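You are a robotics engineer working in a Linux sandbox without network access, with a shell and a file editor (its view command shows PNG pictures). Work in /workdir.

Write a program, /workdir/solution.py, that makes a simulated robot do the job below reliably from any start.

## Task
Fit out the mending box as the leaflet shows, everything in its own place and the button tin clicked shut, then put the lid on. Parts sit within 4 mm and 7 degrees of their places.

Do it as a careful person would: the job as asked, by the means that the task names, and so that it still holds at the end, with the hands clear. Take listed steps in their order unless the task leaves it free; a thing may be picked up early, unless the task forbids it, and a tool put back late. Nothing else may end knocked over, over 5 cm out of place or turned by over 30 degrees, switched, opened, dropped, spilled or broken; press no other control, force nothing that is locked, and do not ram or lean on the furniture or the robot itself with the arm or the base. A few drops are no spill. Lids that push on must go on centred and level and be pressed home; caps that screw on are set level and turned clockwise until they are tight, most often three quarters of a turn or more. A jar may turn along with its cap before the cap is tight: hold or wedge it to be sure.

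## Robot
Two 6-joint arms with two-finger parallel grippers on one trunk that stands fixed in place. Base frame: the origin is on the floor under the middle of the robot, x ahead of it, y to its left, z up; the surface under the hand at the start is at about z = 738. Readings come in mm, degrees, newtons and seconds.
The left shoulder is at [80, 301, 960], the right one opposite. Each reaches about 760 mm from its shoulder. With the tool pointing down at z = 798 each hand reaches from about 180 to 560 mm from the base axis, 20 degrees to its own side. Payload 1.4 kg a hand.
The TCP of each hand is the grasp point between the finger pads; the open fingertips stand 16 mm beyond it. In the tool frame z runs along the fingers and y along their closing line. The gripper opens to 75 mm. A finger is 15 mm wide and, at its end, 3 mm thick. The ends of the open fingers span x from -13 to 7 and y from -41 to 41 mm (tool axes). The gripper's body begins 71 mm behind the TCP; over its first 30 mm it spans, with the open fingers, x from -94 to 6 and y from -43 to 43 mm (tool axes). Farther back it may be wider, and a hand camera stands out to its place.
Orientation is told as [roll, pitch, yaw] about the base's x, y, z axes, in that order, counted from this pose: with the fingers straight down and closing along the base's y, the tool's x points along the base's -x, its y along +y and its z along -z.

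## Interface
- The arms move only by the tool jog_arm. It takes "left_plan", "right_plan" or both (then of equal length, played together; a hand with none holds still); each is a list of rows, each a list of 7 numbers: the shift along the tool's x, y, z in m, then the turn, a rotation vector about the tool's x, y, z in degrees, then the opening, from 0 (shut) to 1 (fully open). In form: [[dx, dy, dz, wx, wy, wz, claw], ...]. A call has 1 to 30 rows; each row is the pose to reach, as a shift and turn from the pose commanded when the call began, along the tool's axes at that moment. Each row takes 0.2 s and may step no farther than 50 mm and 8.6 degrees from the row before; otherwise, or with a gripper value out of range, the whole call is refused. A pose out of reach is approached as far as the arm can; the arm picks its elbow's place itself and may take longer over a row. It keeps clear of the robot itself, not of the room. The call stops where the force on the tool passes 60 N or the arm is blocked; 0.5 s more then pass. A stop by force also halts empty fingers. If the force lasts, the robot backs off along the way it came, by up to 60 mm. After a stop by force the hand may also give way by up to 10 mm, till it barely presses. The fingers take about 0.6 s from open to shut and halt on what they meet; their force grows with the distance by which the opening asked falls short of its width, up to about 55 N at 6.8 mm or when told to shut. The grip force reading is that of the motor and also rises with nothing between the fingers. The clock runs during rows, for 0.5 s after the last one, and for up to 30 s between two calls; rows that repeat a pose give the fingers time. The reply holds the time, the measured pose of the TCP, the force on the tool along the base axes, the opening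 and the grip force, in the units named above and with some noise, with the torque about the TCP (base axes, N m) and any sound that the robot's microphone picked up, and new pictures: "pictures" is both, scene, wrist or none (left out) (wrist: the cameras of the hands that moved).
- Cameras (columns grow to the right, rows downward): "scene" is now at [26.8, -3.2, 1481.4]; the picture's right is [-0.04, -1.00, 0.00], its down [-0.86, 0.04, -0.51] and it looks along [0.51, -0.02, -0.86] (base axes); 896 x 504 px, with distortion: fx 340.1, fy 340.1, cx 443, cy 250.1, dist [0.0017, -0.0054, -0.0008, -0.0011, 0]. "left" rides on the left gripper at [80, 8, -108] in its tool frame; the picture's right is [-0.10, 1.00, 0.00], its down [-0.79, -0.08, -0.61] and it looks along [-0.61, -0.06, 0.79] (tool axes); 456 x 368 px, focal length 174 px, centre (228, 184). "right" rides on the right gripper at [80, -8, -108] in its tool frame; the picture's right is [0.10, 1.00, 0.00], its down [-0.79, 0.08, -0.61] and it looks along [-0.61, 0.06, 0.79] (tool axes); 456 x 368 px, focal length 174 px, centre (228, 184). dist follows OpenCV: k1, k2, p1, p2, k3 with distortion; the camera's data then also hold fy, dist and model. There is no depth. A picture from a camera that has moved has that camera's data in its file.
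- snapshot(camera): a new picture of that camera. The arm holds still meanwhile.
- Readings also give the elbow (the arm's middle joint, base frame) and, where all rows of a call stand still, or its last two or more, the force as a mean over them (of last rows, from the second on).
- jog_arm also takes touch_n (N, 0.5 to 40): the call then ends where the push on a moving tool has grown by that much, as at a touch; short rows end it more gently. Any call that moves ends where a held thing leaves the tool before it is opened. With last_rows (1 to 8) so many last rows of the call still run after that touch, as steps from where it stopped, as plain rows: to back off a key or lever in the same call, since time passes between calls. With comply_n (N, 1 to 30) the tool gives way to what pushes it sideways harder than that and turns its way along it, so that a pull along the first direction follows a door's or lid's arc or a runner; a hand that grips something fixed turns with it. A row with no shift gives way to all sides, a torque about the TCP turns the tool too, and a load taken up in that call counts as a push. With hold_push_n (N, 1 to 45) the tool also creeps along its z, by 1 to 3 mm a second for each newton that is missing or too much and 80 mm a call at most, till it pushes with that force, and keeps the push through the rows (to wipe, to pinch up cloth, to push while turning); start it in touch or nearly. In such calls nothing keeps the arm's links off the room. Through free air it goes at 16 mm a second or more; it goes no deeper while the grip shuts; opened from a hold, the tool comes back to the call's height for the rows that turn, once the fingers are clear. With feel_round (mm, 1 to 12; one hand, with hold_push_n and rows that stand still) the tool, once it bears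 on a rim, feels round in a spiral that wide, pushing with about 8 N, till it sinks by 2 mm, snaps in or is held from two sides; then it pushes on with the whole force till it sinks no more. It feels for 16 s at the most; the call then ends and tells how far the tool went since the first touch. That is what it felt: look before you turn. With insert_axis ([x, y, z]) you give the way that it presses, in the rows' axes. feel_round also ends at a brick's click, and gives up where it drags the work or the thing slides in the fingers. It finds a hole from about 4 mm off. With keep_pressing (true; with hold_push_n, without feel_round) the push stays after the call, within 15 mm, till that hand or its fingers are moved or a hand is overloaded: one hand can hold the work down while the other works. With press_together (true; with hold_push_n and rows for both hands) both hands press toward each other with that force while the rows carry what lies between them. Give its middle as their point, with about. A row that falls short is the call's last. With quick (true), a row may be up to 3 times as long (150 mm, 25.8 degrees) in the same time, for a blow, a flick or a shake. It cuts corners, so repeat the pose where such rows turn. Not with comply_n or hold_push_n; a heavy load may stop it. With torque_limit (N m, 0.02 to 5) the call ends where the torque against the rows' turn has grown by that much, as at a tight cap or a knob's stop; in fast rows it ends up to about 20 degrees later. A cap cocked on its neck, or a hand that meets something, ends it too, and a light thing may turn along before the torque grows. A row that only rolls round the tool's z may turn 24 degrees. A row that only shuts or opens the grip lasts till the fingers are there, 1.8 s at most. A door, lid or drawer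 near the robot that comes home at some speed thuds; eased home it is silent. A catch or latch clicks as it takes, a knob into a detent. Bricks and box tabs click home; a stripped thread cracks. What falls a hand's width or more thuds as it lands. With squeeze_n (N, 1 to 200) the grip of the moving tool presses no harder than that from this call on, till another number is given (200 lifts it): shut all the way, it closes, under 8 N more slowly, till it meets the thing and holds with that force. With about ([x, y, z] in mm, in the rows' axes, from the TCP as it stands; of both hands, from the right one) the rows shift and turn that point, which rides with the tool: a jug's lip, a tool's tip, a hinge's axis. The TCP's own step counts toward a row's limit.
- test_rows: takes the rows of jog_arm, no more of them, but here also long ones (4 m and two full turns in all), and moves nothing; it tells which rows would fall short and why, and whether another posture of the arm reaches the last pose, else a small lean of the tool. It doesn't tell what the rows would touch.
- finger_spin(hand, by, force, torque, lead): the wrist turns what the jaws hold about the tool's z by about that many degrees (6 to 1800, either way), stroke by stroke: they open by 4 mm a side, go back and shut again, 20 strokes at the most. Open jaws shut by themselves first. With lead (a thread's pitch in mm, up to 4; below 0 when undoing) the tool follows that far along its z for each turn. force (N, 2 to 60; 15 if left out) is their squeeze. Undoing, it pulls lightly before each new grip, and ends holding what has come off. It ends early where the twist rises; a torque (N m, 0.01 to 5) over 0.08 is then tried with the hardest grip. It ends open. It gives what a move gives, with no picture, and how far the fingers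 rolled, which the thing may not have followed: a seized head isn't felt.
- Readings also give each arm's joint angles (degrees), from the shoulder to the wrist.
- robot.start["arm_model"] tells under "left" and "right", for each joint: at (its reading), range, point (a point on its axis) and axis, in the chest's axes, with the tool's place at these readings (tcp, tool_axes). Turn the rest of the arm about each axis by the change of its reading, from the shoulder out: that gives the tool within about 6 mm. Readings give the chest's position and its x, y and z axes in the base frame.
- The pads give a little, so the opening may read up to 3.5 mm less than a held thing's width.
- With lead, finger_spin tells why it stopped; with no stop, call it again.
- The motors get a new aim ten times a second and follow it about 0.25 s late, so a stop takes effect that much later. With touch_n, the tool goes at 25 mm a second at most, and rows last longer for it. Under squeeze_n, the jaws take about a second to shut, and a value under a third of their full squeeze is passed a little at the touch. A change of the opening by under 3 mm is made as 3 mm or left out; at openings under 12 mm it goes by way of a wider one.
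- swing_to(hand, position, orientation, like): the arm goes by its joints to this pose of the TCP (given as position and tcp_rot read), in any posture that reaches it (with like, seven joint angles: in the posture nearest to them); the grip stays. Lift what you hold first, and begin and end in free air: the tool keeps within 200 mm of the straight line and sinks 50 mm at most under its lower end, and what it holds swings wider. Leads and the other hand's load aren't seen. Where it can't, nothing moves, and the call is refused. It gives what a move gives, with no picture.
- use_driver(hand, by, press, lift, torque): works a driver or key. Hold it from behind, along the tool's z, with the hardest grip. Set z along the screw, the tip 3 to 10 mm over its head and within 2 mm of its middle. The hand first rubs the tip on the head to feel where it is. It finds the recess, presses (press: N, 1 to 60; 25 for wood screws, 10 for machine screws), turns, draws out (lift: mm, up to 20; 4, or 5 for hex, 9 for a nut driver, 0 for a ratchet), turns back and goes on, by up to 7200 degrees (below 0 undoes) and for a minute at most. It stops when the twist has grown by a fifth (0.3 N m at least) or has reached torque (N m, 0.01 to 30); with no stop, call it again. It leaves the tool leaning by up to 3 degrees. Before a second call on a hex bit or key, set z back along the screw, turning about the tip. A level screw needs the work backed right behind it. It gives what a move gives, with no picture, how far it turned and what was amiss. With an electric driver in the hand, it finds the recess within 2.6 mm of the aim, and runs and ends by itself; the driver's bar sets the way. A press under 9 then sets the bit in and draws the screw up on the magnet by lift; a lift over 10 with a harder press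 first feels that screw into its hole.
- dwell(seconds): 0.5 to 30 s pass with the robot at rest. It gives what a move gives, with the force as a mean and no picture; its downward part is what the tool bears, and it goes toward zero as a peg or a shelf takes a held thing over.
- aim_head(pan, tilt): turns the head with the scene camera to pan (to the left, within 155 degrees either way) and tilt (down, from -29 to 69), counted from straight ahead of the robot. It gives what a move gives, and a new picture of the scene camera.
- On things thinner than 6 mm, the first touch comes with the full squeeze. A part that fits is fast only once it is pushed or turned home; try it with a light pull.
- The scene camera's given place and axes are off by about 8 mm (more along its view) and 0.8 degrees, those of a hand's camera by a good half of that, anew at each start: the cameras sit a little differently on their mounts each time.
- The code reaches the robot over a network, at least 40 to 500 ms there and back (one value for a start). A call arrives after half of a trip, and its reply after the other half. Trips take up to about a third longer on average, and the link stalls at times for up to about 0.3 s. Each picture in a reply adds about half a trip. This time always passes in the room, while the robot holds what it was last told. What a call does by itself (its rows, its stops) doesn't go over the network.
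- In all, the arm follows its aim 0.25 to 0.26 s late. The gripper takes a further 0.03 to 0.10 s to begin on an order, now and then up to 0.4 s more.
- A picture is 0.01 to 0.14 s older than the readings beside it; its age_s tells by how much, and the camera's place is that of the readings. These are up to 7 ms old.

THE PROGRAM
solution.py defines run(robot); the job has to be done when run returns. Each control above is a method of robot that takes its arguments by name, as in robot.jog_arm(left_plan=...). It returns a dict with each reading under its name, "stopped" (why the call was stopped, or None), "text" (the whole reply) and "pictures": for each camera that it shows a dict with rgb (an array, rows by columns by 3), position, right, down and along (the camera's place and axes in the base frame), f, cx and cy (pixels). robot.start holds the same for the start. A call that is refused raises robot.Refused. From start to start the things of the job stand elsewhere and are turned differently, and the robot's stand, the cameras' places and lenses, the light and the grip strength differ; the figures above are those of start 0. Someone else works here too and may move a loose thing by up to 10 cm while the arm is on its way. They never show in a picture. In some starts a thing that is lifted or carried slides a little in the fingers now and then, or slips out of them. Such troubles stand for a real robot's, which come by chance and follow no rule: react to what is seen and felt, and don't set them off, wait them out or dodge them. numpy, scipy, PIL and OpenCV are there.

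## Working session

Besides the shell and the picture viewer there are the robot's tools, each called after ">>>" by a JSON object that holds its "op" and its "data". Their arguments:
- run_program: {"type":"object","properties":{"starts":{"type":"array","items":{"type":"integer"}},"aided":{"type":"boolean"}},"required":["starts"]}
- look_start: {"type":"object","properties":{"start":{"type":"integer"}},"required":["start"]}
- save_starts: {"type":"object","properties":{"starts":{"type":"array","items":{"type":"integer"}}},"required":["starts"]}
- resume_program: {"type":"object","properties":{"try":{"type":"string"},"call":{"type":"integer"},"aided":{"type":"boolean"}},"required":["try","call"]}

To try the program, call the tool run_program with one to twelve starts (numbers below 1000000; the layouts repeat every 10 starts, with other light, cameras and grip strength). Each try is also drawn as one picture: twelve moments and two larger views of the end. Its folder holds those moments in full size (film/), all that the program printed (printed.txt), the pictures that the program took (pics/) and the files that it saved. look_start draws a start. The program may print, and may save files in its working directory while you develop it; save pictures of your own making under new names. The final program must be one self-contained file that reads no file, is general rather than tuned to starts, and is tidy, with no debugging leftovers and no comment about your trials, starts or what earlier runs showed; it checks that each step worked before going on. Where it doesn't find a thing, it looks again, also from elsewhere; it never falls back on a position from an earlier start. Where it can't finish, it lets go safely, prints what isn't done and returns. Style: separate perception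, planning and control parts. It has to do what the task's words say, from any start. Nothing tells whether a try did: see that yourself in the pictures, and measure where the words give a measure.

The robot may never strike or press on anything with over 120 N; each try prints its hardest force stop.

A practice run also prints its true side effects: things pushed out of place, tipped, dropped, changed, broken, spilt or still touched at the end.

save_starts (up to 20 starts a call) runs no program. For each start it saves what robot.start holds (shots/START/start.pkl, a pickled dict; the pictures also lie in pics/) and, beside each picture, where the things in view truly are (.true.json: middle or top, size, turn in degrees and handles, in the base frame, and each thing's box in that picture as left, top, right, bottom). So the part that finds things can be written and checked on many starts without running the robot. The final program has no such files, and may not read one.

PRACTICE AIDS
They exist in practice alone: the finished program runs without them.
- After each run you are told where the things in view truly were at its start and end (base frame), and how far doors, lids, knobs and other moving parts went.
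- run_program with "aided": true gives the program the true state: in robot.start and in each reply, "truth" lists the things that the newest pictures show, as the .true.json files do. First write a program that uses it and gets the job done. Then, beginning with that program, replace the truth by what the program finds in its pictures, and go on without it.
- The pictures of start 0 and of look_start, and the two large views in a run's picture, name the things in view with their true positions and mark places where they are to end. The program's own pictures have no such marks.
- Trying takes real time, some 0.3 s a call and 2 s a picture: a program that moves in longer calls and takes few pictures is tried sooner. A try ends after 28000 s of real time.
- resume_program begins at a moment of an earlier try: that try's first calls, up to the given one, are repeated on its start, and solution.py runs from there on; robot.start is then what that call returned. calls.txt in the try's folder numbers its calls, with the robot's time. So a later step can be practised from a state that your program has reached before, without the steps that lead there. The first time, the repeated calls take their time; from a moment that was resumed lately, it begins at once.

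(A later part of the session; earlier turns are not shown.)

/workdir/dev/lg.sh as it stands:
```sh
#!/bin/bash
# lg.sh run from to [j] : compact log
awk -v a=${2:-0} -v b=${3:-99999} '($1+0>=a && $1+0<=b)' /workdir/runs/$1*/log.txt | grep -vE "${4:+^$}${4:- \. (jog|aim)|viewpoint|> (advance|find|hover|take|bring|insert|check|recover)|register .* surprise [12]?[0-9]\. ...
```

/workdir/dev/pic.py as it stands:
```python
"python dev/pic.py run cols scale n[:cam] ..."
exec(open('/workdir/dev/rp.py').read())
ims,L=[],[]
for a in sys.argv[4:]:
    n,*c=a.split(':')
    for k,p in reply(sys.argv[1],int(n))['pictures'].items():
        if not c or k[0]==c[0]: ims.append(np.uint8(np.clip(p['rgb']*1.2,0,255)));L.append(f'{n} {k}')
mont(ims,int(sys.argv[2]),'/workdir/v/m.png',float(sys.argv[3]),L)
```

```bash
cd /workdir && sed -n 308,398p src/g_control.py
```

```text
        if part.notch and not part.parked and world.notch_side(part, views) < 0:
            part.T = part.T @ spin(180)
        return views

    def search(self, part, place):
        """Looks for the missing parts with a hand over a place, or with the head if there is no place."""
        world = self.world
        if place is None:
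            return self.search_overview(self.arms.overview())
        for view in self.view_of(part.at(part.standing(np.eye(4), (*place[:2], world.ground(place, part))))):
            world.search_for(world.unsure(), [view])

    def find(self, part):
        """Views that show a part where it now is. The longer it has to be searched for, the less is asked of a match."""
        places = [part.last_seen] * (part.last_seen is not None) + [None, *self.world.lookouts(), None]
        credit, part.examined, self.world.calibration.stray = 0.0, [], {}
        part.parked &= not part.letdowns
        for count in range(len(places) + 1):
            if part.T is not None:
                guess, views = part.centre, self.examine(part)
                part.examined.append(part.centre if views else guess)
                doubts = sum(length(part.examined[-1] - letdown) < 20 for letdown in part.letdowns)
                if views and part.certainty * 0.75 ** doubts > credit:
                    credit, match = part.certainty * 0.75 ** doubts, (part.T, part.certainty, views)
            if credit > np.interp(count, (0, 1, 6, 14), (0.8, 1, 1, 0)) * SURE or count == len(places):
                break
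            part.forget()
            self.search(part, places[count])
        part.examined = []
        if not credit:
            raise Mishap("it was not found")
        part.T, part.certainty, views = match
        self.planner.stretch_for(part)
        return views

    # ---- handling

    def confirm(self, part, side, views):
        """Fits a part anew with the view of the hand that is to take it. If that has let it down before, the fingers will tell."""
        before, views = part.T, self.world.steady(part, views + self.look(side))
        if self.world.in_view(part, views[-1]) > 0.3:
            self.world.review(part, views)
        if part.T is None and len(part.letdowns) < 2:
            raise Mishap("it is no longer where it was")
        part.T = before if part.T is None else part.T

    def hover(self, part, aside, views):
        """Plans a grip and takes a hand over it, again if the view from there shows that the plan does not hold."""
        arms, planner = self.arms, self.planner
        for _ in range(3):
            cost, side, tool, width, stations = planner.pick(part, aside)
            if not np.isfinite(cost):
                raise Mishap("no hand can get it to its place")
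            planned, risk = part.T, planner.risk(part, tool, width)
            arms.set_fingers(side, planner.opening_for(part, side, tool, width))
            part.misgrips.append(tool)
            arms.travel(side, raised(tool, max(45, part.top + 40 - tool[2, 3])))
            part.misgrips.pop()
            self.confirm(part, side, views[-2:])
            tool = part.likest(part.T, planned) @ inverse(planned) @ tool
            shift, turn = part.gap(part.T, planned)
            if shift < 8 and turn < 20 and planner.risk(part, tool, width) < 1.5 * risk + 3 and arms.shortfall(side, tool) < 3:
                return side, tool, width, stations
            planner.stretch_for(part)
        raise Mishap("it keeps moving")

    def straddle(self, part, side, grip, width, views):
        """Lowers the open fingers round a part, anew if they come down beside it; returns the pose in which to close them."""
        arms, tool = self.arms, part.T @ grip
        height = arms.tool(side)[2, 3] - tool[2, 3] - 14
        leeway = max(14 - min(length(point - grip[:3, 3]) for point, _, _ in part.pinches), 6)
        for _ in range(3):
            arms.slide(side, raised(tool, height))
            short = arms.lower(side, tool, 3)
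            between_fingers = inverse(arms.tool(side)) @ part.T
            self.confirm(part, side, views[-1:])
            planned = arms.tool(side) @ between_fingers
            part.T, (shift, turn) = part.likest(part.T, planned), part.gap(part.T, planned)
            if short <= leeway and shift < 8 and turn < 20:
                return raised(part.T @ grip, (short + 1) * (short > 2))
            arms.slide(side, raised(arms.tool(side), height - short))
            tool = part.T @ grip
            if not 3 < shift < 30 or turn > 20 or self.planner.risk(part, tool, width) > 4 * REGRIP:
                break
        raise Mishap("the fingers did not get round it")

    def grasp(self, part, side, tool, planned, width):
        """Lowers the hand to a pose and closes the fingers on a part; where they meet the foot of a handle, a little higher."""
        arms = self.arms
        for rise in (0, 5)[:1 + (part.reach > LARGE)]:
            arms.lower(side, raised(tool, rise), 3)
```

```bash
cd /workdir && X="path|register|search_for|viewpoint|lower" W=170 dev/lg.sh 051_start58 640 760 | head -120
```

```text
644 in_hand silver thimble agr 0.55 moved(tool) [-0.2 0 -1.5 0 -0 0] off seat [-128.8 -269.6 62.2 3.4 94 2.3] own-only 0 [0.5 0.6 -1.2]
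644 > set_down
663 scrutinise silver thimble [315.4 -144.3 760.9] tilt 94 cert 0.61 terr [-1.6 0.7 -0.1]
663 review box lid True [320.6 -297.6 783.6] tilt 0 cert 0.49 terr [-3.4 -2.6 0.6]
663 pick silver thimble cost 9.1 right [321 -146 771] tilt 35 width 17 stations 1
666 review silver thimble True [314.8 -144 761.6] tilt 94 cert 0.80 terr [-2.2 1 0.6]
675 review silver thimble True [314.9 -144 760.3] tilt 94 cert 0.95 terr [-2.1 1 -0.7]
676 MISHAP take the fingers did not get round it
676 ATTEMPT silver thimble 1.25 real 2173 cpu 313
683 scrutinise silver thimble [315 -143.7 759.9] tilt 94 cert 0.40 terr [-2 1.3 -1.1]
683 review box lid True [322.4 -295.2 782.3] tilt 0 cert 0.26 terr [-1.6 -0.2 -0.7]
683 pick silver thimble cost 14.9 right [322 -144 770] tilt 27 width 17 stations 61 [8.6s]
687 review silver thimble True [314.1 -143.8 759] tilt 94 cert 0.30 terr [-2.9 1.2 -2]
695 review silver thimble True [313.1 -147.5 759.5] tilt 94 cert 0.28 terr [-3.9 -2.5 -1.5]
706 review silver thimble True [314.8 -144.5 760] tilt 94 cert 0.59 terr [-2.2 0.5 -1]
710 MISHAP take the fingers did not close on it as they should
710 ATTEMPT silver thimble 2.25 real 2250 cpu 329
716 scrutinise silver thimble None
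735 MISHAP find the box was not where it had been
735 ATTEMPT silver thimble 3.25 real 2338 cpu 344
742 scrutinise silver thimble None
752 scrutinise silver thimble None
```

```bash
cd /workdir && X="path|register|search_for|viewpoint" W=190 dev/lg.sh 051_start58 590 720 | head -90; ls runs/051_start58 | head -50
```

```text
593 lower -0.9
594 review gold thimble True [434.4 272.4 761.6] tilt 0 cert 0.35 terr [-0.6 -0.6 -0.4]
595 lower -0.1
598 put cost 2.8 [438 162 802] tilt 7 onward 0.0 tilt 0
601 in_hand gold thimble agr 0.53 moved(tool) [-0.1 -0.2 1.1 -0 0 0] off seat [-0.3 -2 50.5 0.2 0.2 -0.2]  [-0.1 -0.8 -0.7]
603 in_hand NONE
610 lower 2.3
610 sink True [0.6 0.3 -0.8]
613 seen_through 0.27 agr 0.56
613 check_seat gold thimble True off [-0 -0.2 0.5 -0.3 -1.5 0] [438 162.1 793.3] tilt 2 cert 0.35 terr [0 0.1 -0.7]
613 ATTEMPT silver thimble 0 real 2028 cpu 287
621 scrutinise silver thimble [394.3 543.9 754.7] tilt 94 cert 0.38 terr [-0.7 2.9 0.7]
621 review tin lid True [379.5 469.8 757] tilt 0 cert 0.75
621 pick silver thimble cost 18.9 left [391 543 767] tilt 11 width 17 stations 71 [9.3s]
624 review silver thimble True [395.2 542.2 754.8] tilt 94 cert 0.33 terr [0.2 1.2 0.8]
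632 lower -0.1
633 review silver thimble True [395.6 542.9 755.3] tilt 94 cert 0.37 terr [0.6 1.9 1.3]
634 lower -0.5
637 put cost 17.0 [313 -144 772] tilt 11 onward 16.0 tilt 94
644 in_hand silver thimble agr 0.55 moved(tool) [-0.2 0 -1.5 0 -0 0] off seat [-128.8 -269.6 62.2 3.4 94 2.3] own-only 0 [0.5 0.6 -1.2]
644 > set_down
650 lower 12.1
663 scrutinise silver thimble [315.4 -144.3 760.9] tilt 94 cert 0.61 terr [-1.6 0.7 -0.1]
663 review box lid True [320.6 -297.6 783.6] tilt 0 cert 0.49 terr [-3.4 -2.6 0.6]
663 pick silver thimble cost 9.1 right [321 -146 771] tilt 35 width 17 stations 1
666 review silver thimble True [314.8 -144 761.6] tilt 94 cert 0.80 terr [-2.2 1 0.6]
674 lower 7.6
675 review silver thimble True [314.9 -144 760.3] tilt 94 cert 0.95 terr [-2.1 1 -0.7]
676 MISHAP take the fingers did not get round it
676 ATTEMPT silver thimble 1.25 real 2173 cpu 313
683 scrutinise silver thimble [315 -143.7 759.9] tilt 94 cert 0.40 terr [-2 1.3 -1.1]
683 review box lid True [322.4 -295.2 782.3] tilt 0 cert 0.26 terr [-1.6 -0.2 -0.7]
683 pick silver thimble cost 14.9 right [322 -144 770] tilt 27 width 17 stations 61 [8.6s]
687 review silver thimble True [314.1 -143.8 759] tilt 94 cert 0.30 terr [-2.9 1.2 -2]
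694 lower 12.7
695 review silver thimble True [313.1 -147.5 759.5] tilt 94 cert 0.28 terr [-3.9 -2.5 -1.5]
705 lower 1.4
706 review silver thimble True [314.8 -144.5 760] tilt 94 cert 0.59 terr [-2.2 0.5 -1]
708 lower 0.8
710 MISHAP take the fingers did not close on it as they should
710 ATTEMPT silver thimble 2.25 real 2250 cpu 329
716 scrutinise silver thimble None
calls.txt
ck158.pkl
ck203.pkl
ck222.pkl
ck308.pkl
ck349.pkl
ck385.pkl
ck423.pkl
ck460.pkl
ck47.pkl
ck502.pkl
ck538.pkl
ck575.pkl
ck613.pkl
ck676.pkl
ck710.pkl
ck735.pkl
ck812.pkl
ck91.pkl
ck914.pkl
ck994.pkl
film
film.png
log.txt
ov
pics
printed.txt
rec.pkl
solution.py
```

View /workdir/runs/051_start58/film.png

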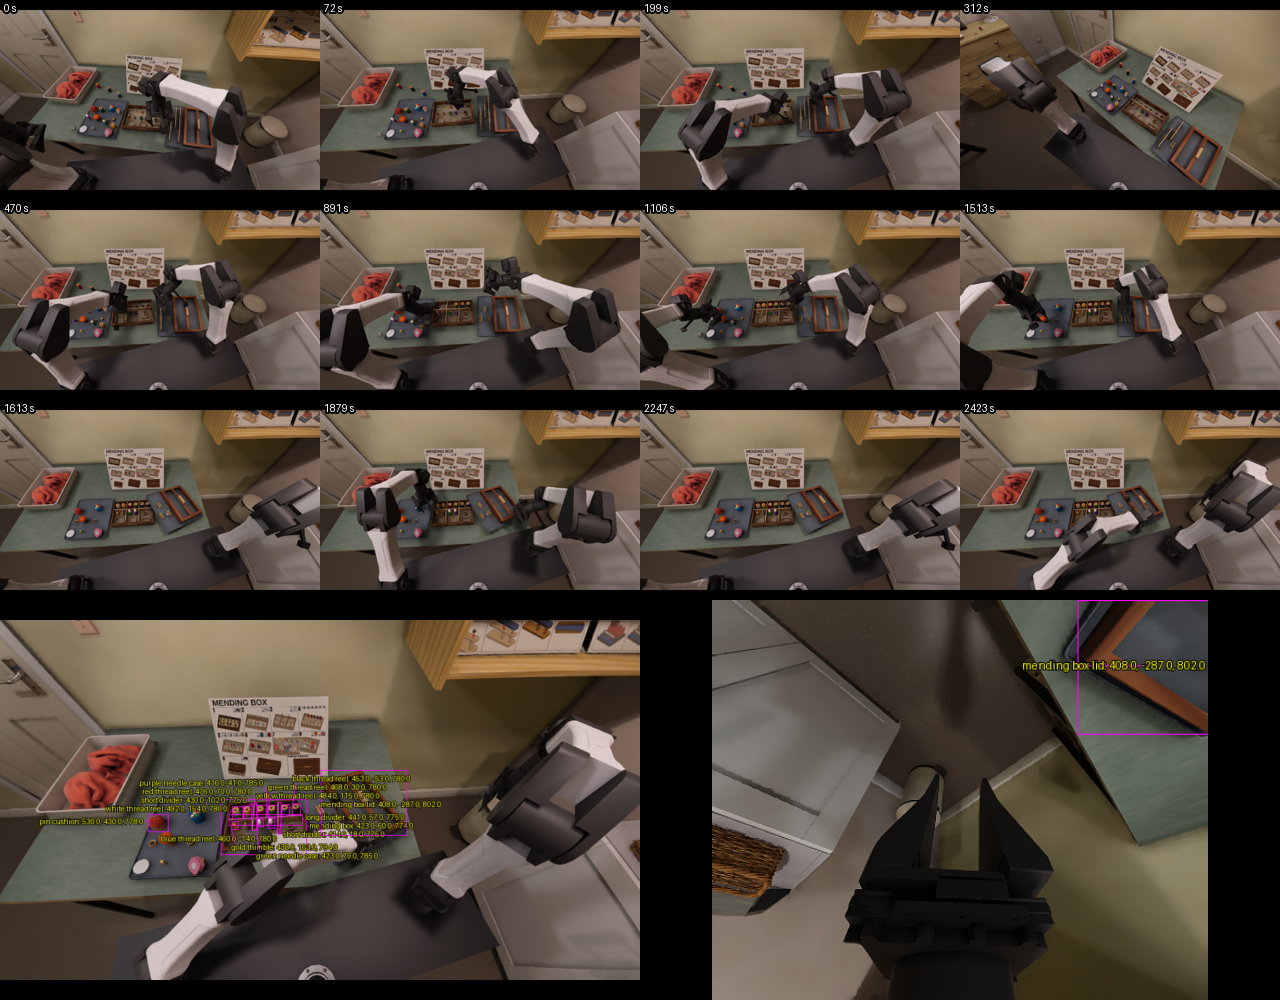

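```bash
cd /workdir && ls runs/051_start58/pics | awk -F_ '$1>=600' | grep png | tr '\n' ' ' | head -c 1500; echo; X="zzzz" W=200 dev/lg.sh 051_start58 684 716 j | head -90
```

```text
1000_right.png 1003_right.png 1007_right.png 1010_left.png 1012_left.png 1014_left.png 1016_left.png 1018_right.png 1020_left.png 1022_left.png 1026_left.png 1028_left.png 1032_left.png 1034_left.png 1036_left.png 1040_right.png 1046_left.png 1053_left.png 605_left.png 612_left.png 612_right.png 615_left.png 615_right.png 625_left.png 625_right.png 627_left.png 630_left.png 632_left.png 635_left.png 644_left.png 652_left.png 652_right.png 654_left.png 654_right.png 664_left.png 664_right.png 666_left.png 668_left.png 670_left.png 672_left.png 675_left.png 685_left.png 696_left.png 710_right.png 714_right.png 716_right.png 719_right.png 728_right.png 731_right.png 734_right.png 736_right.png 740_right.png 749_right.png 760_right.png 766_right.png 768_right.png 770_right.png 772_left.png 778_scene.png 779_scene.png 782_right.png 788_scene.png 789_scene.png 792_right.png 794_right.png 796_right.png 798_right.png 800_right.png 803_right.png 806_right.png 812_scene.png 813_scene.png 816_right.png 818_right.png 821_right.png 824_left.png 826_left.png 828_left.png 830_left.png 832_left.png 834_left.png 836_right.png 839_right.png 841_right.png 844_left.png 846_left.png 848_left.png 850_left.png 852_left.png 854_left.png 858_right.png 861_right.png 866_right.png 869_right.png 872_right.png 874_right.png 877_right.png 879_right.png 882_right.png 884_right.png 891_scene.png 892_scene.png 895_right.png 897_right.png 899_right.png 902_left.png 904_left.png 906_left.png 909_left.png 912_l
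684  jog r 1 {'squeeze_n': 200} [386.5, -100.0, 867.6] F [0.2, 0.4, -0.1] w 36.0 
685  jog r 24 [327.7, -144.1, 854.0] F [1.9, 0.9, -0.3] w 36.0 
686  jog r 10 [321.1, -140.2, 815.2] F [-1.1, 0.3, -0.9] w 36.0 
687  jog r 1 {'pictures': 'wrist'} [321.1, -140.2, 815.4] F [0.1, -0.1, 0.6] w 36.0 
687 register right agr 0.74 surprise 6.9 box [420.5 59.2 745.5 -101.3]
687 review silver thimble True [314.1 -143.8 759] tilt 94 cert 0.30 terr [-2.9 1.2 -2]
687 > take
688  jog r 2 [319.2, -143.4, 800.7] F [0.9, -0.2, 0.6] w 36.0 
689  jog r 1 [319.7, -144.4, 797.8] F [-0.8, -0.6, 0.9] w 36.0 
690  jog r 1 [319.7, -144.6, 791.8] F [-0.3, -1.0, 0.8] w 36.0 
691  jog r 1 [319.7, -144.5, 786.4] F [1.0, 0.0, -0.1] w 36.0 
692  jog r 1 [319.5, -144.0, 781.6] F [-0.1, -1.4, 2.9] w 36.0 
693  jog r 1 [318.8, -143.5, 780.9] F [1.4, -0.8, 7.5] w 36.0 
694  jog r 1 [320.1, -142.9, 781.8] F [-1.1, -0.8, 1.1] w 36.0 
694 lower 12.7
695  jog r 1 {'pictures': 'wrist'} [320.1, -142.9, 781.8] F [-1.0, -0.8, 0.6] w 36.0 
695 register right agr 0.69 surprise 22.5 box [420.4 59.2 745.5 -101.3]
695 review silver thimble True [313.1 -147.5 759.5] tilt 94 cert 0.28 terr [-3.9 -2.5 -1.5]
696  jog r 2 [320.2, -143.4, 800.6] F [0.1, 0.7, -0.3] w 36.0 
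697  jog r 1 [318.3, -147.5, 799.7] F [1.4, 0.3, -0.7] w 36.0 
698  jog r 1 [318.9, -147.1, 796.0] F [-0.7, -1.0, -0.3] w 36.0 
699  jog r 1 [319.1, -146.6, 791.3] F [-0.3, -0.6, 0.3] w 36.0 
700  jog r 1 [319.2, -146.9, 785.8] F [-0.2, -0.4, 0.5] w 36.0 
701  jog r 1 [318.6, -146.8, 781.3] F [-1.1, 0.1, -0.1] w 36.0 
702  jog r 1 [317.4, -146.9, 778.5] F [-0.8, 0.1, 0.6] w 36.0 
703  jog r 1 [316.5, -146.7, 773.4] F [-0.7, -0.9, 1.2] w 36.0 
704  jog r 1 [316.4, -147.2, 769.9] F [0.2, -0.4, 3.8] w 36.0 
705  jog r 1 [316.9, -147.3, 770.4] F [0.3, -0.4, 0.7] w 36.0 
705 lower 1.4
706  jog r 1 {'pictures': 'wrist'} [316.8, -147.3, 770.4] F [0.5, -0.1, 1.2] w 36.0 
706 review silver thimble True [314.8 -144.5 760] tilt 94 cert 0.59 terr [-2.2 0.5 -1]
707  jog r 3 [318.0, -138.1, 770.1] F [-2.2, -2.8, 0.0] w 36.4 
708  jog r 1 [317.9, -137.9, 769.8] F [-4.2, -4.1, -0.4] w 36.4 
708 lower 0.8
709  jog r 1 {'squeeze_n': 16} [317.3, -141.8, 770.1] F [-2.3, -3.3, -0.5] w 25.2 
710  jog r 1 {'squeeze_n': 200} [317.8, -138.2, 769.9] F [-0.8, -1.4, -0.1] w 36.0 
710 MISHAP take the fingers did not close on it as they should
710 > recover
710 ATTEMPT silver thimble 2.25 real 2250 cpu 329
710 > advance
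710 > find
710 viewpoint right cost 2.3 [369 -127 866] tilt 20
711  jog r 10 [333.7, -127.3, 870.9] F [-5.7, 2.0, -1.8] w 41.8 
712  jog r 1 {'pictures': 'wrist'} [333.6, -127.3, 871.1] F [-4.9, 0.6, -2.6] w 41.8 
712 register right agr 0.39 surprise 68.8 box [420.4 59.2 745.5 -101.3]
712 register right agr 0.39 surprise 15.2 box [421.1 59.7 745.5 -100.8]
712 viewpoint right cost 3.4 [312 -170 860] tilt 46
713  jog r 18 [334.1, -165.6, 857.8] F [0.7, 0.4, -0.1] w 75.1 
714  jog r 1 {'pictures': 'wrist'} [334.1, -165.7, 857.7] F [0.9, 0.1, 0.1] w 75.1 
714 register right agr 0.27 surprise inf box [421.1 59.7 745.5 -100.8]
714 register right agr 0.27 surprise inf box [421.1 59.7 745.5 -100.8]
714 register right agr 0.27 surprise inf box [421.1 59.7 745.5 -100.8]
714 register right agr 0.27 surprise inf box [421.1 59.7 745.5 -100.8]
714 register right agr 0.27 surprise inf box [421.1 59.7 745.5 -100.8]
714 viewpoint right cost 4.1 [338 -146 856] tilt 39
715  jog r 20 [348.5, -142.4, 854.0] F [-1.4, -0.7, 0.0] w 75.1 
716  jog r 1 {'pictures': 'wrist'} [348.6, -142.4, 854.0] F [-0.4, -0.9, -0.4] w 75.1 
716 register right agr 0.30 surprise inf box [421.1 59.7 745.5 -100.8]
716 register right agr 0.30 surprise inf box [421.1 59.7 745.5 -100.8]
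716 register right agr 0.31 surprise inf box [421.1 59.7 745.5 -100.8]
716 register right agr 0.31 surprise inf box [421.1 59.7 745.5 -100.8]
716 register right agr 0.31 surprise inf box [421.1 59.7 745.5 -100.8]
716 scrutinise silver thimble None
716 viewpoint left cost 1.8 [439 388 858] tilt 24
716 viewpoint right cost 6.2 [433 245 880] tilt 50
```

```bash
cd /workdir && python dev/pic.py 051_start58 3 1.0 666:r 675:r 695:r 706:r 712:r 714:r
```

```text
(no output)
```

View /workdir/v/m.png

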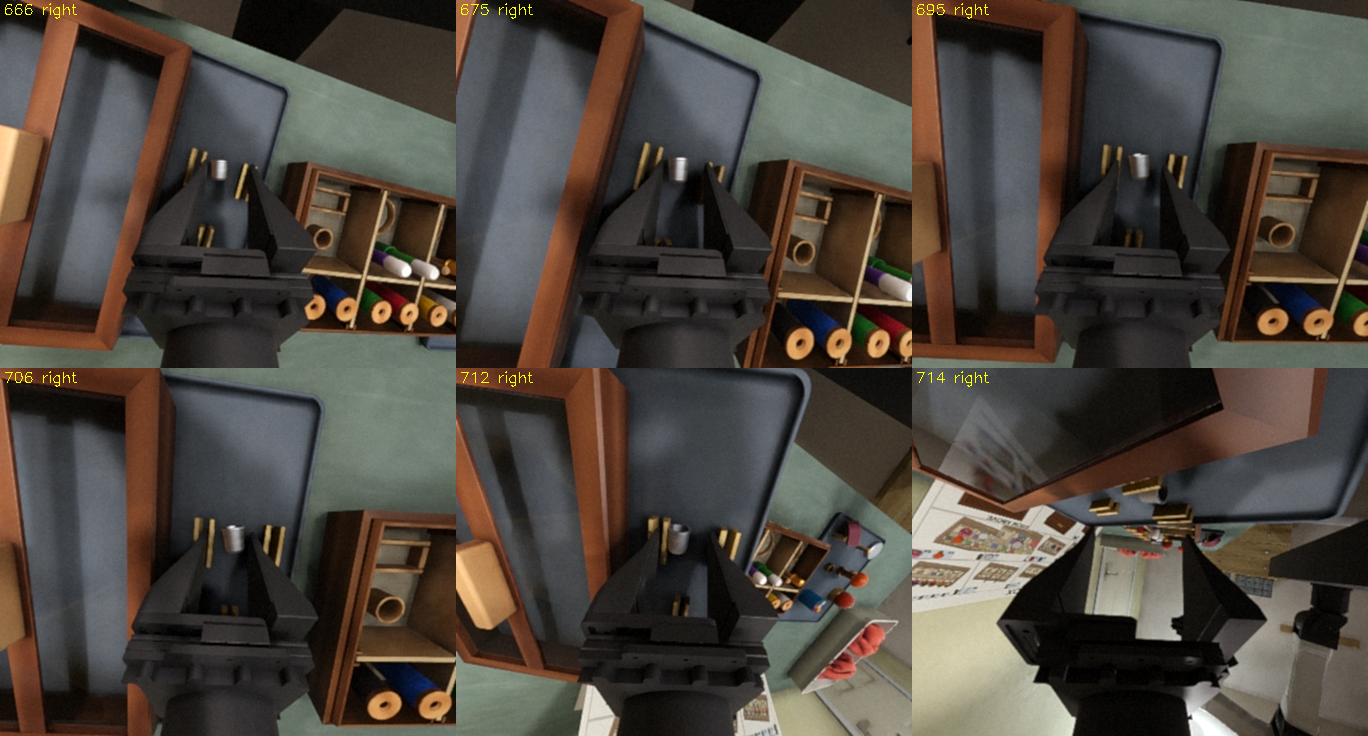

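```bash
cd /workdir && cat src/f_planning.py
```

```text
# ======================================================================================
# Planning
# ======================================================================================

CEILING = 88.0
APART = 42.0
REGRIP = 5.0
PLAY = 11.0

# How far beyond the TCP a pinch may lie, and what counts against that.
DEPTHS = ((3, 0.0), (8, 0.2), (12, 1.2), (18, 5.0))
FAR_DEPTHS = ((8, 0.2), (12, 1.2), (15, 2.5), (18, 5.0), (20, 8.0), (22, 14.0), (25, 25.0))


def other(side):
    return SIDES[side == "left"]


def arm_bodies(side, tool):
    return [hand_body(FULL_OPENING).at(tool)] + limb_bodies(side, tool)


def drawn_in(side, azimuth, roll=0.0):
    """The pose of a hand that is held high and near its shoulder."""
    return joint_frames(side, (azimuth, 3, 102, 68, 0, roll))[-1]


def off_platform(tool, points, margin=20):
    """The tool's pose, shifted ahead as far as keeps some points of it off the edge of the robot's own platform."""
    (_, _, low), (front, side, high) = PLATFORM.bounds[0]
    xs, ys, zs = carry(tool, points).T
    nearness = np.minimum(np.interp(zs, (low - 30, low - 10, high + 15, high + 45), (0, 1, 1, 0)), (side + 45 - np.abs(ys)).clip(0) / 30)
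    return moved(tool, (((front + margin - xs).clip(0) * nearness).max(), 0, 0))


class Grips:
    """Ways to hold a part: poses of the tool in the part's frame, with the width held and what counts against each."""

    def __init__(self, grips):
        self.grips = list(grips)
        self.poses, self.widths, self.flaws = map(np.array, zip(*self.grips))

    @classmethod
    def of(cls, part, pinches, step=7.5, depths=DEPTHS):
        grips, body = [], part.at(np.eye(4))
        for rank, (point, closing, width) in enumerate(pinches):
            endwise, slantwise = part.turns == ROUND and closing[2] == 1, closing.max() < 1
            for y in (closing, -closing)[:1 + (closing[2] > 0 or part.turns != ROUND)]:
                pinch, x = pose(point), unit(np.cross(y, np.roll(y, 1)))
                pinch[:3, :3] = np.c_[x, y, np.cross(x, y)]
                for angle, (depth, flaw) in itertools.product([0] if endwise else np.arange(0, 360, step), depths):
                    grip = pinch @ pose(turn=(0, angle, 0)) @ pose(-UP * depth)
                    pads = carry(grip, [(front, width / 2 - 1.5, np.clip(12, depth - 6, depth)) for front in (0, 4.5)])
                    if body.distance(pads, 5).min() < 0.7 and body.distance(carry(grip, hand_points(round(width) + 8)), 5).min() > 2:
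                        hidden = max(52 - angle_between(carry(grip, CAMERA.middle) - point, UP), 0) * part.swivels
                        grips.append((grip, width, flaw + 0.5 * rank ** 2 + 10 * slantwise + hidden / 10))
        return cls(grips)


class Station:
    """A pose in which a part is taken up or put down.

    onward is the cost of getting it from there to its seat, and misgrips are poses in which the tool has failed there.
    """

    def __init__(self, T, mouth=0.0, onward=np.inf, misgrips=()):
        self.T, self.mouth, self.onward, self.misgrips, self.costs = T, mouth, onward, misgrips, None


class Planner:
    """Chooses grips, places, viewpoints and paths. Its costs are about 1 for each slight risk."""

    def __init__(self, world):
        self.world, self.grips, self.random = world, {}, np.random.default_rng(0)

    # ---- grips

    def grips_for(self, part):
        if part.name not in self.grips:
            self.grips[part.name] = Grips.of(part, part.pinches)
        return self.grips[part.name]

    def stretch_for(self, part):
        """Adds the best of a much finer choice of grips, if an arm barely reaches the part."""
        if not far_out(part):
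            return
        point, closing, width = part.pinches[0]
        fine = Grips.of(part, [(point + rise * UP, closing, width) for rise in (0, 6, 10)], 1.0, FAR_DEPTHS)
        costs = self.rate(part, Station(part.T), nearer_side(part), fine)[0] + fine.flaws
        self.grips[part.name] = Grips(self.grips_for(part).grips + [fine.grips[k] for k in np.argsort(costs)[:12]])

    def rate(self, part, station, side, grips, without=None):
        """For each grip, the cost and the pose of the best way to have the hand at a station.

        The fingers close along as level a line as they can, except to get at a tiny part where it lies.
        """
        tools = (station.T @ part.symmetries)[None] @ grips.poses[:, None]
        tilt, slant = np.degrees(np.arccos(-tools[..., 2, 2].clip(-1, 1))), np.degrees(np.abs(tools[..., 2, 1]))
        allowed = np.minimum(slant.min(1) + (20 if part.reach < TINY and station.T is part.T else 4), 35)
        some = np.nonzero((tilt < 80) & (slant < allowed[:, None]))
        costs = np.full(tilt.shape, np.inf)
        above = tools[some] + np.outer([0, 0, station.mouth + 15, 0], [0, 0, 0, 1])
        room = np.minimum(*(self.world.calibration.room(side, poses) for poses in (tools[some], above)))
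        cramp = 5 / (room.clip(0) + 1) + (12 - room).clip(0) * station.mouth / 100
        costs[some] = np.where(room > 0.3, cramp + (tilt[some] / 45) ** 2 + (slant[some] / 15) ** 2, np.inf)
        for misgrip in station.misgrips:
            costs += REGRIP * (np.abs((tools - misgrip)[..., :3, :] / (0.4, 0.4, 0.4, 25)).max((-2, -1)) < 1)
        for width in np.unique(grips.widths):
            possible = np.argwhere(np.isfinite(costs) & (grips.widths == width)[:, None])
            for some in (tuple(possible[first:first + 400].T) for first in range(0, len(possible), 400)):
                costs[some] += self.risks(part, tools[some], width, without)
                costs[some] += 10 * self.trespass(side, tools[some], round(width + 0.75 * PLAY))
        return costs.min(1), tools[np.arange(len(tools)), costs.argmin(1)]

    def trespass(self, side, tools, opening):
        """By how many mm a hand on its way down to each of some poses comes nearer to the platform than the robot lets it."""
        points = carry_all(self.world.calibration.readings_for(side, tools), hand_points(opening))
        low, high = PLATFORM.bounds[0]
        return (7.5 - np.linalg.norm(points - points.clip(low - 90 * UP, high), axis=-1).min(1)).clip(0)

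    def tightness(self, tools, opening, ignored, pegs=True):
        """The cost of how near a hand in each of some poses, and on its way down there, comes to things."""
        world, hand = self.world, hand_points(opening)
        leeway = 1 + np.linalg.norm(hand - (0, 0, 10), axis=1) / 45
        points = carry_all(tools, hand)
        trays = world.trays if pegs else [Body(tray.name, tray.solids[:5], tray.T, tray.scale) for tray in world.trays]
        floor = np.minimum(clearance(points, trays, 15), points[..., 2] - world.table)
        bodies = [body for body in world.fixed() + world.fittings() * pegs + world.known() if body not in world.trays and body not in ignored]
        beside = clearance(points, bodies, 25)
        beside[:, ::3] = np.minimum(beside[:, ::3], clearance(points[:, ::3] + UP * 25, bodies, 25))
        beside = np.minimum(beside, clearance(points + UP * 65, [PLATFORM] + world.furniture, 25))
        floor, beside = (np.where(gaps < limit, gaps / leeway, 15).min(1) for gaps, limit in ((floor, 15), (beside, 25)))
        costs = 3 / (floor.clip(0) + 0.5) + 40 * (0.3 - floor).clip(0) + 18 / (beside.clip(-1) + 1.6) + 25 * (-1 - beside).clip(0) - 1.2
        return np.where((floor > -0.7) & (beside > -2), costs, np.inf)

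    def risks(self, part, tools, width, without=None):
        """The cost of coming near things in gripping a part. Opened wide, the fingers get round a tiny one and a peg beside it."""
        narrow, ignored = round(width + PLAY / 2), (part, without)
        costs = self.tightness(tools, narrow, ignored)
        if part.reach < TINY and clearance(tools[:, :3, 3], self.world.fittings(), 30).min() < 30:
            wide = self.tightness(tools, round(width + 2 * PLAY), ignored)
            costs = np.minimum(costs, np.maximum(wide, self.tightness(tools, narrow, ignored, False)) + REGRIP)
        return costs

    def risk(self, part, tool, width):
        return self.risks(part, tool[None], width)[0]

    def opening_for(self, part, side, tool, width):
        """The opening that leaves the fingers the most room between a part and its neighbours."""
        def cost(play):
            opening = round(min(width + play, FULL_OPENING))
            return self.tightness(tool[None], opening, (part,))[0] + 10 * self.trespass(side, tool[None], opening)[0] + 30 / play

        return width + min(np.array([2, 1.7, 1.4, 1, 0.75, 0.5, 0.35]) * PLAY, key=cost)

    def costs_at(self, part, station, without=None):
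        """The cost of each grip at a station, for each hand."""
        if station.costs is None:
            station.costs, station.tools = map(np.array, zip(*(
                self.rate(part, station, side, self.grips_for(part), without) for side in SIDES)))
        return station.costs

    # ---- routes of parts

    def free_spots(self, part):
        """Places on the table and its trays that have the most room round them."""
        world = self.world
        things = [Body("", [solid], tray.T, tray.scale) for tray in world.trays for solid in tray.solids[1:]]
        room = room_within(grown(world.top, -25) & ~footprints([world.box, PLATFORM] + things + world.furniture + world.known(part)))
        merit = np.where((room > part.reach + 5) & (REACHES.min(0) < 600) & (REACHES.min(0) > 200),
                         np.minimum(room, 70) - 0.2 * REACHES.max(0).clip(520, 750), -np.inf)
        spots = []
        while len(spots) < 7 and np.isfinite(merit.max()):
            spot = MAP[np.unravel_index(merit.argmax(), merit.shape)]
            merit[np.linalg.norm(MAP - spot, axis=-1) < 110] = -np.inf
            spots.append(spot + UP * world.ground(spot, part))
        return spots

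    def resting_places(self, part):
        """Poses in which a part can be put down; a long one also has room where it came from."""
        places = [T for T in part.origins if part.reach > LONG and not self.world.over_box(part.at(T))]
        return places + [part.standing(way, spot) for spot in self.free_spots(part) for way in part.ways_to_rest(45)]

    def stopovers(self, part, seat):
        """Stations at which a part can be put down and taken anew on the way to its seat."""
        world, flaws = self.world, self.grips_for(part).flaws
        stations = [Station(world.seat(twin), twin.mouth) for twin in world.parts if twins(part, twin) and not twin.seated]
        if part.paint != "ply":
            stations = [Station(T) for T in self.resting_places(part)]
        for _ in range(3):
            onward = np.min([self.costs_at(part, station) + station.onward for station in stations + [seat]], 0)
            for station in stations:
                station.onward = (station.costs + flaws + onward).min() + REGRIP
        return stations

    def dumps(self, part):
        """Stations at which to be rid of a held part: at rest if that can be, or else as it is held."""
        anyhow = [part.standing(spin(turn) @ part.T, spot + 10 * UP) for spot in self.free_spots(part) for turn in range(0, 360, 45)]
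        return [Station(T, 0.0, 0.0) for T in self.resting_places(part)] + [Station(T, 0.0, 50.0) for T in anyhow]

    def seat_station(self, part):
        return Station(self.world.seat(part), part.mouth, 0.0)

    def pick(self, part, aside=False):
        """How to take a part up to get it to its seat, or else aside: the cost, hand, tool pose, width and stations ahead."""
        start, seat, grips = Station(part.T, misgrips=part.misgrips), self.seat_station(part), self.grips_for(part)
        taking, stations = self.costs_at(part, start) + grips.flaws, [] if aside else [seat]
        if not np.isfinite(taking).any():
            return np.inf, None, None, None, []
        totals = taking + self.costs_at(part, seat)
        if aside or totals.min() > taking.min() + (seat.costs + grips.flaws).min() + REGRIP:
            stations += [station for station in self.stopovers(part, seat) if part.gap(station.T, part.T)[0] > 20 + 100 * aside]
            totals = taking + np.min([station.costs + station.onward for station in stations] + [taking + np.inf], 0)
        chance = self.random.random(totals.shape) * part.failures
        hand, grip = np.unravel_index((totals + chance).argmin(), totals.shape)
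        return totals[hand, grip], SIDES[hand], start.tools[hand, grip], grips.widths[grip], stations

    def put(self, part, side, grip, width, stations):
        """Where to put a part as it is now held: the cost, the station and the tool's pose there."""
        choice = np.inf, None, None
        for station in sorted(stations, key=lambda station: station.onward):
            if station.onward < choice[0]:
                (cost,), (tool,) = self.rate(part, station, side, Grips([(grip, width, 0)]))
                choice = min(choice, (cost + station.onward, station, tool), key=lambda option: option[0])
        return choice

    def difficulty(self, part, without=None):
        """The least cost of taking a part up at all."""
        return (self.costs_at(part, Station(part.T), without) + self.grips_for(part).flaws).min()

    def hindrance(self, part):
        """A loose part that had better be moved before this one is taken, if there is one."""
        cost, culprit = min(self.difficulty(part), 60), None
        for neighbour in self.world.neighbours(part) if cost > 3 * REGRIP else ():
            beside = neighbour.centre[2] > part.foot and length(neighbour.centre - part.centre) < part.reach + neighbour.reach + 110
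            if beside and not neighbour.seated:
                detour = self.difficulty(part, neighbour) + 2 * REGRIP
                if detour < cost and detour + self.difficulty(neighbour) < cost:
                    cost, culprit = detour + self.difficulty(neighbour), neighbour
        return culprit

    def press(self, part):
        """The hand, and its pose, to bear on the middle of a lid with shut fingers."""
        top = pose(UP * part.corners[:, 2].max() * part.scale)
        fingers = Grips((top @ spin(turn) @ pose(turn=(0, 180 + tilt, 0)) @ pose((-1, 0, -15)), 0, 0)
                        for tilt in range(-50, 51, 5) for turn in range(0, 360 // part.turns, 15))
        options = [(*self.rate(part, Station(self.world.seat(part)), side, fingers), side) for side in SIDES]
        costs, tools, side = min(options, key=lambda option: option[0].min())
        return side, tools[costs.argmin()] if np.isfinite(costs.min()) else None

    # ---- viewpoints

    def viewpoint(self, side, tools, body, eyes=(), margin=18.0, busy=()):
        """A pose from which a hand's camera sees a body well, and differently from some eyes, with its cost.

        tools are the present poses of both hands; if the other one cannot make way, busy are the poses that it will take.
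        """
        world, mount, count = self.world, self.world.calibration.mounts[side], 900
        low, high = np.transpose([(-25, 25), (115, 190), (-40, 40), (-105, 105), (-0.4, 0.4), (-0.7, -0.2), (140, 260)])
        draws = self.random.uniform(low, high, (count, 7))
        turns = Rotation.from_euler("ZYX", draws[:, :3] + (heading(body.centre - SHOULDERS[side]), 0, 0), degrees=True)
        distance = draws[:, 6] + margin + 90 * (np.arange(count) % 5 == 0)
        poses = np.tile(np.eye(4), (count, 1, 1))
        poses[:, :3, :3] = (turns * Rotation.from_euler("z", draws[:, 3:4], degrees=True)).as_matrix()
        aims = carry(mount, unit(np.c_[draws[:, 4:6], np.ones(count)]) * distance[:, None])
        poses[:, :3, 3] = body.centre - np.einsum("nij,nj->ni", poses[:, :3, :3], aims)
        points, lenses = carry_all(poses, hand_points(FULL_OPENING)), carry_all(poses, mount[None, :3, 3])[:, 0]
        arm = [limb for tool in busy for limb in arm_bodies(other(side), tool)]
        feasible = ((world.calibration.room(side, poses) > 4) & (points[..., 2].min(1) > world.table + CEILING + margin - 18)
                    & (clearance(points, world.fixed() + world.known(), margin).min(1) >= margin)
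                    & (clearance(points, arm, APART + 25).min(1) >= APART + 25))
        rays = unit(lenses - body.centre)
        joints = joints_for(side, poses)
        costs = distance / 60 + np.abs(joints - joints_for(side, tools[side])).max(1) / 120 + (-OUTWARD[side] * joints[:, 0] / 45).clip(0) ** 3
        costs += ((50 - joints[:, 2]) / 10).clip(0)
        costs += sum(2.5 * np.abs(rays @ unit(eye - body.centre)) ** 3 for eye in eyes) + 6 * np.maximum(0.6 - rays[:, 2], 0)
        hiding = [thing for thing in world.fixed() + world.known() if thing.name != body.name] + arm
        sizes = np.ptp(body.corners, axis=0)
        faces = np.abs(rays @ body.T[:3, :3]) @ (sizes.min() / sizes)
        marks = body.samples()
        if busy:
            marks = np.vstack([marks + 6 * unit(marks - body.centre), body.outward(np.vstack([8 * ring(9), 8 * ring(9) + 12 * UP]))])
        options = [(costs[k] - 1.5 * min(faces[k], 1) + 5 * (1 - unhidden(marks, lenses[k], hiding, 5).mean()), poses[k])
                   for k in np.argsort(np.where(feasible, costs - 1.5 * faces, np.inf))[:min(feasible.sum(), 45)]
                   if self.limb_room(side, poses[k], arm) > 20]
        options.sort(key=lambda option: option[0])
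        return next((option for option in options[:8] if not busy or self.path(
            side, tools, option[1], hand_points(FULL_OPENING))[1] > 18), (np.inf, None))

    # ---- paths

    def limb_room(self, side, tool, arm):
        """How far the forearm and wrist stay from the other arm and the furniture."""
        joints = np.array([frame[:3, 3] for frame in joint_frames(side, joints_for(side, tool))])
        points = np.vstack([np.linspace(joints[2], joints[3], 7), joints[4]])
        return min(clearance(points, arm, 150).min() - APART, clearance(points, self.world.furniture, 100).min()) - 42

    def path(self, side, tools, goal, points):
        """Poses that take a hand over the things to its goal, and the room that they leave.

        points lie on the hand and on what it holds, in the tool's frame.
        """
        world, arm = self.world, arm_bodies(other(side), tools[other(side)])
        ends = [joints_for(side, T) for T in (tools[side], goal)]
        near = [drawn_in(side, joints[0], joints[5]) for joints in ends]

        def aloft(T, ceiling):
            return off_platform(raised(T, max(world.table + ceiling - carry(T, points)[:, 2].min(), 0)), points)

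        def room(poses):
            hand = carry_all(np.array(poses), points)
            beside = clearance(hand, world.furniture + [PLATFORM], 25).min(1)
            allowance = np.max([25 - beside[k] - 0.15 * np.abs(hand - hand[k]).max((1, 2)) for k in (0, -1)], 0)
            return min((beside + allowance.clip(0)).min(), clearance(hand, arm, APART + 25).min() - APART,
                       *(self.limb_room(side, T, arm) for T in poses[::-2]))

        options = []
        for ceiling, detour in ((CEILING, []), (1.7 * CEILING, []), (CEILING, near[:1]), (CEILING, near[1:]), (CEILING, near)):
            stops = [joints_for(side, T) for T in (aloft(tools[side], ceiling), *detour, aloft(goal, ceiling))]
            poses = [tools[side], aloft(tools[side], ceiling)]
            for a, b in zip(stops, stops[1:]):
                poses += [aloft(joint_frames(side, q)[-1], ceiling) for q in np.linspace(a, b, 2 + int(np.abs(a - b).max() / 4))[1:-1]]
            poses += [aloft(goal, ceiling), goal]
            options.append((poses, room(poses)))
            if options[-1][1] > 18:
                break
        return max(options, key=lambda option: option[1])
```

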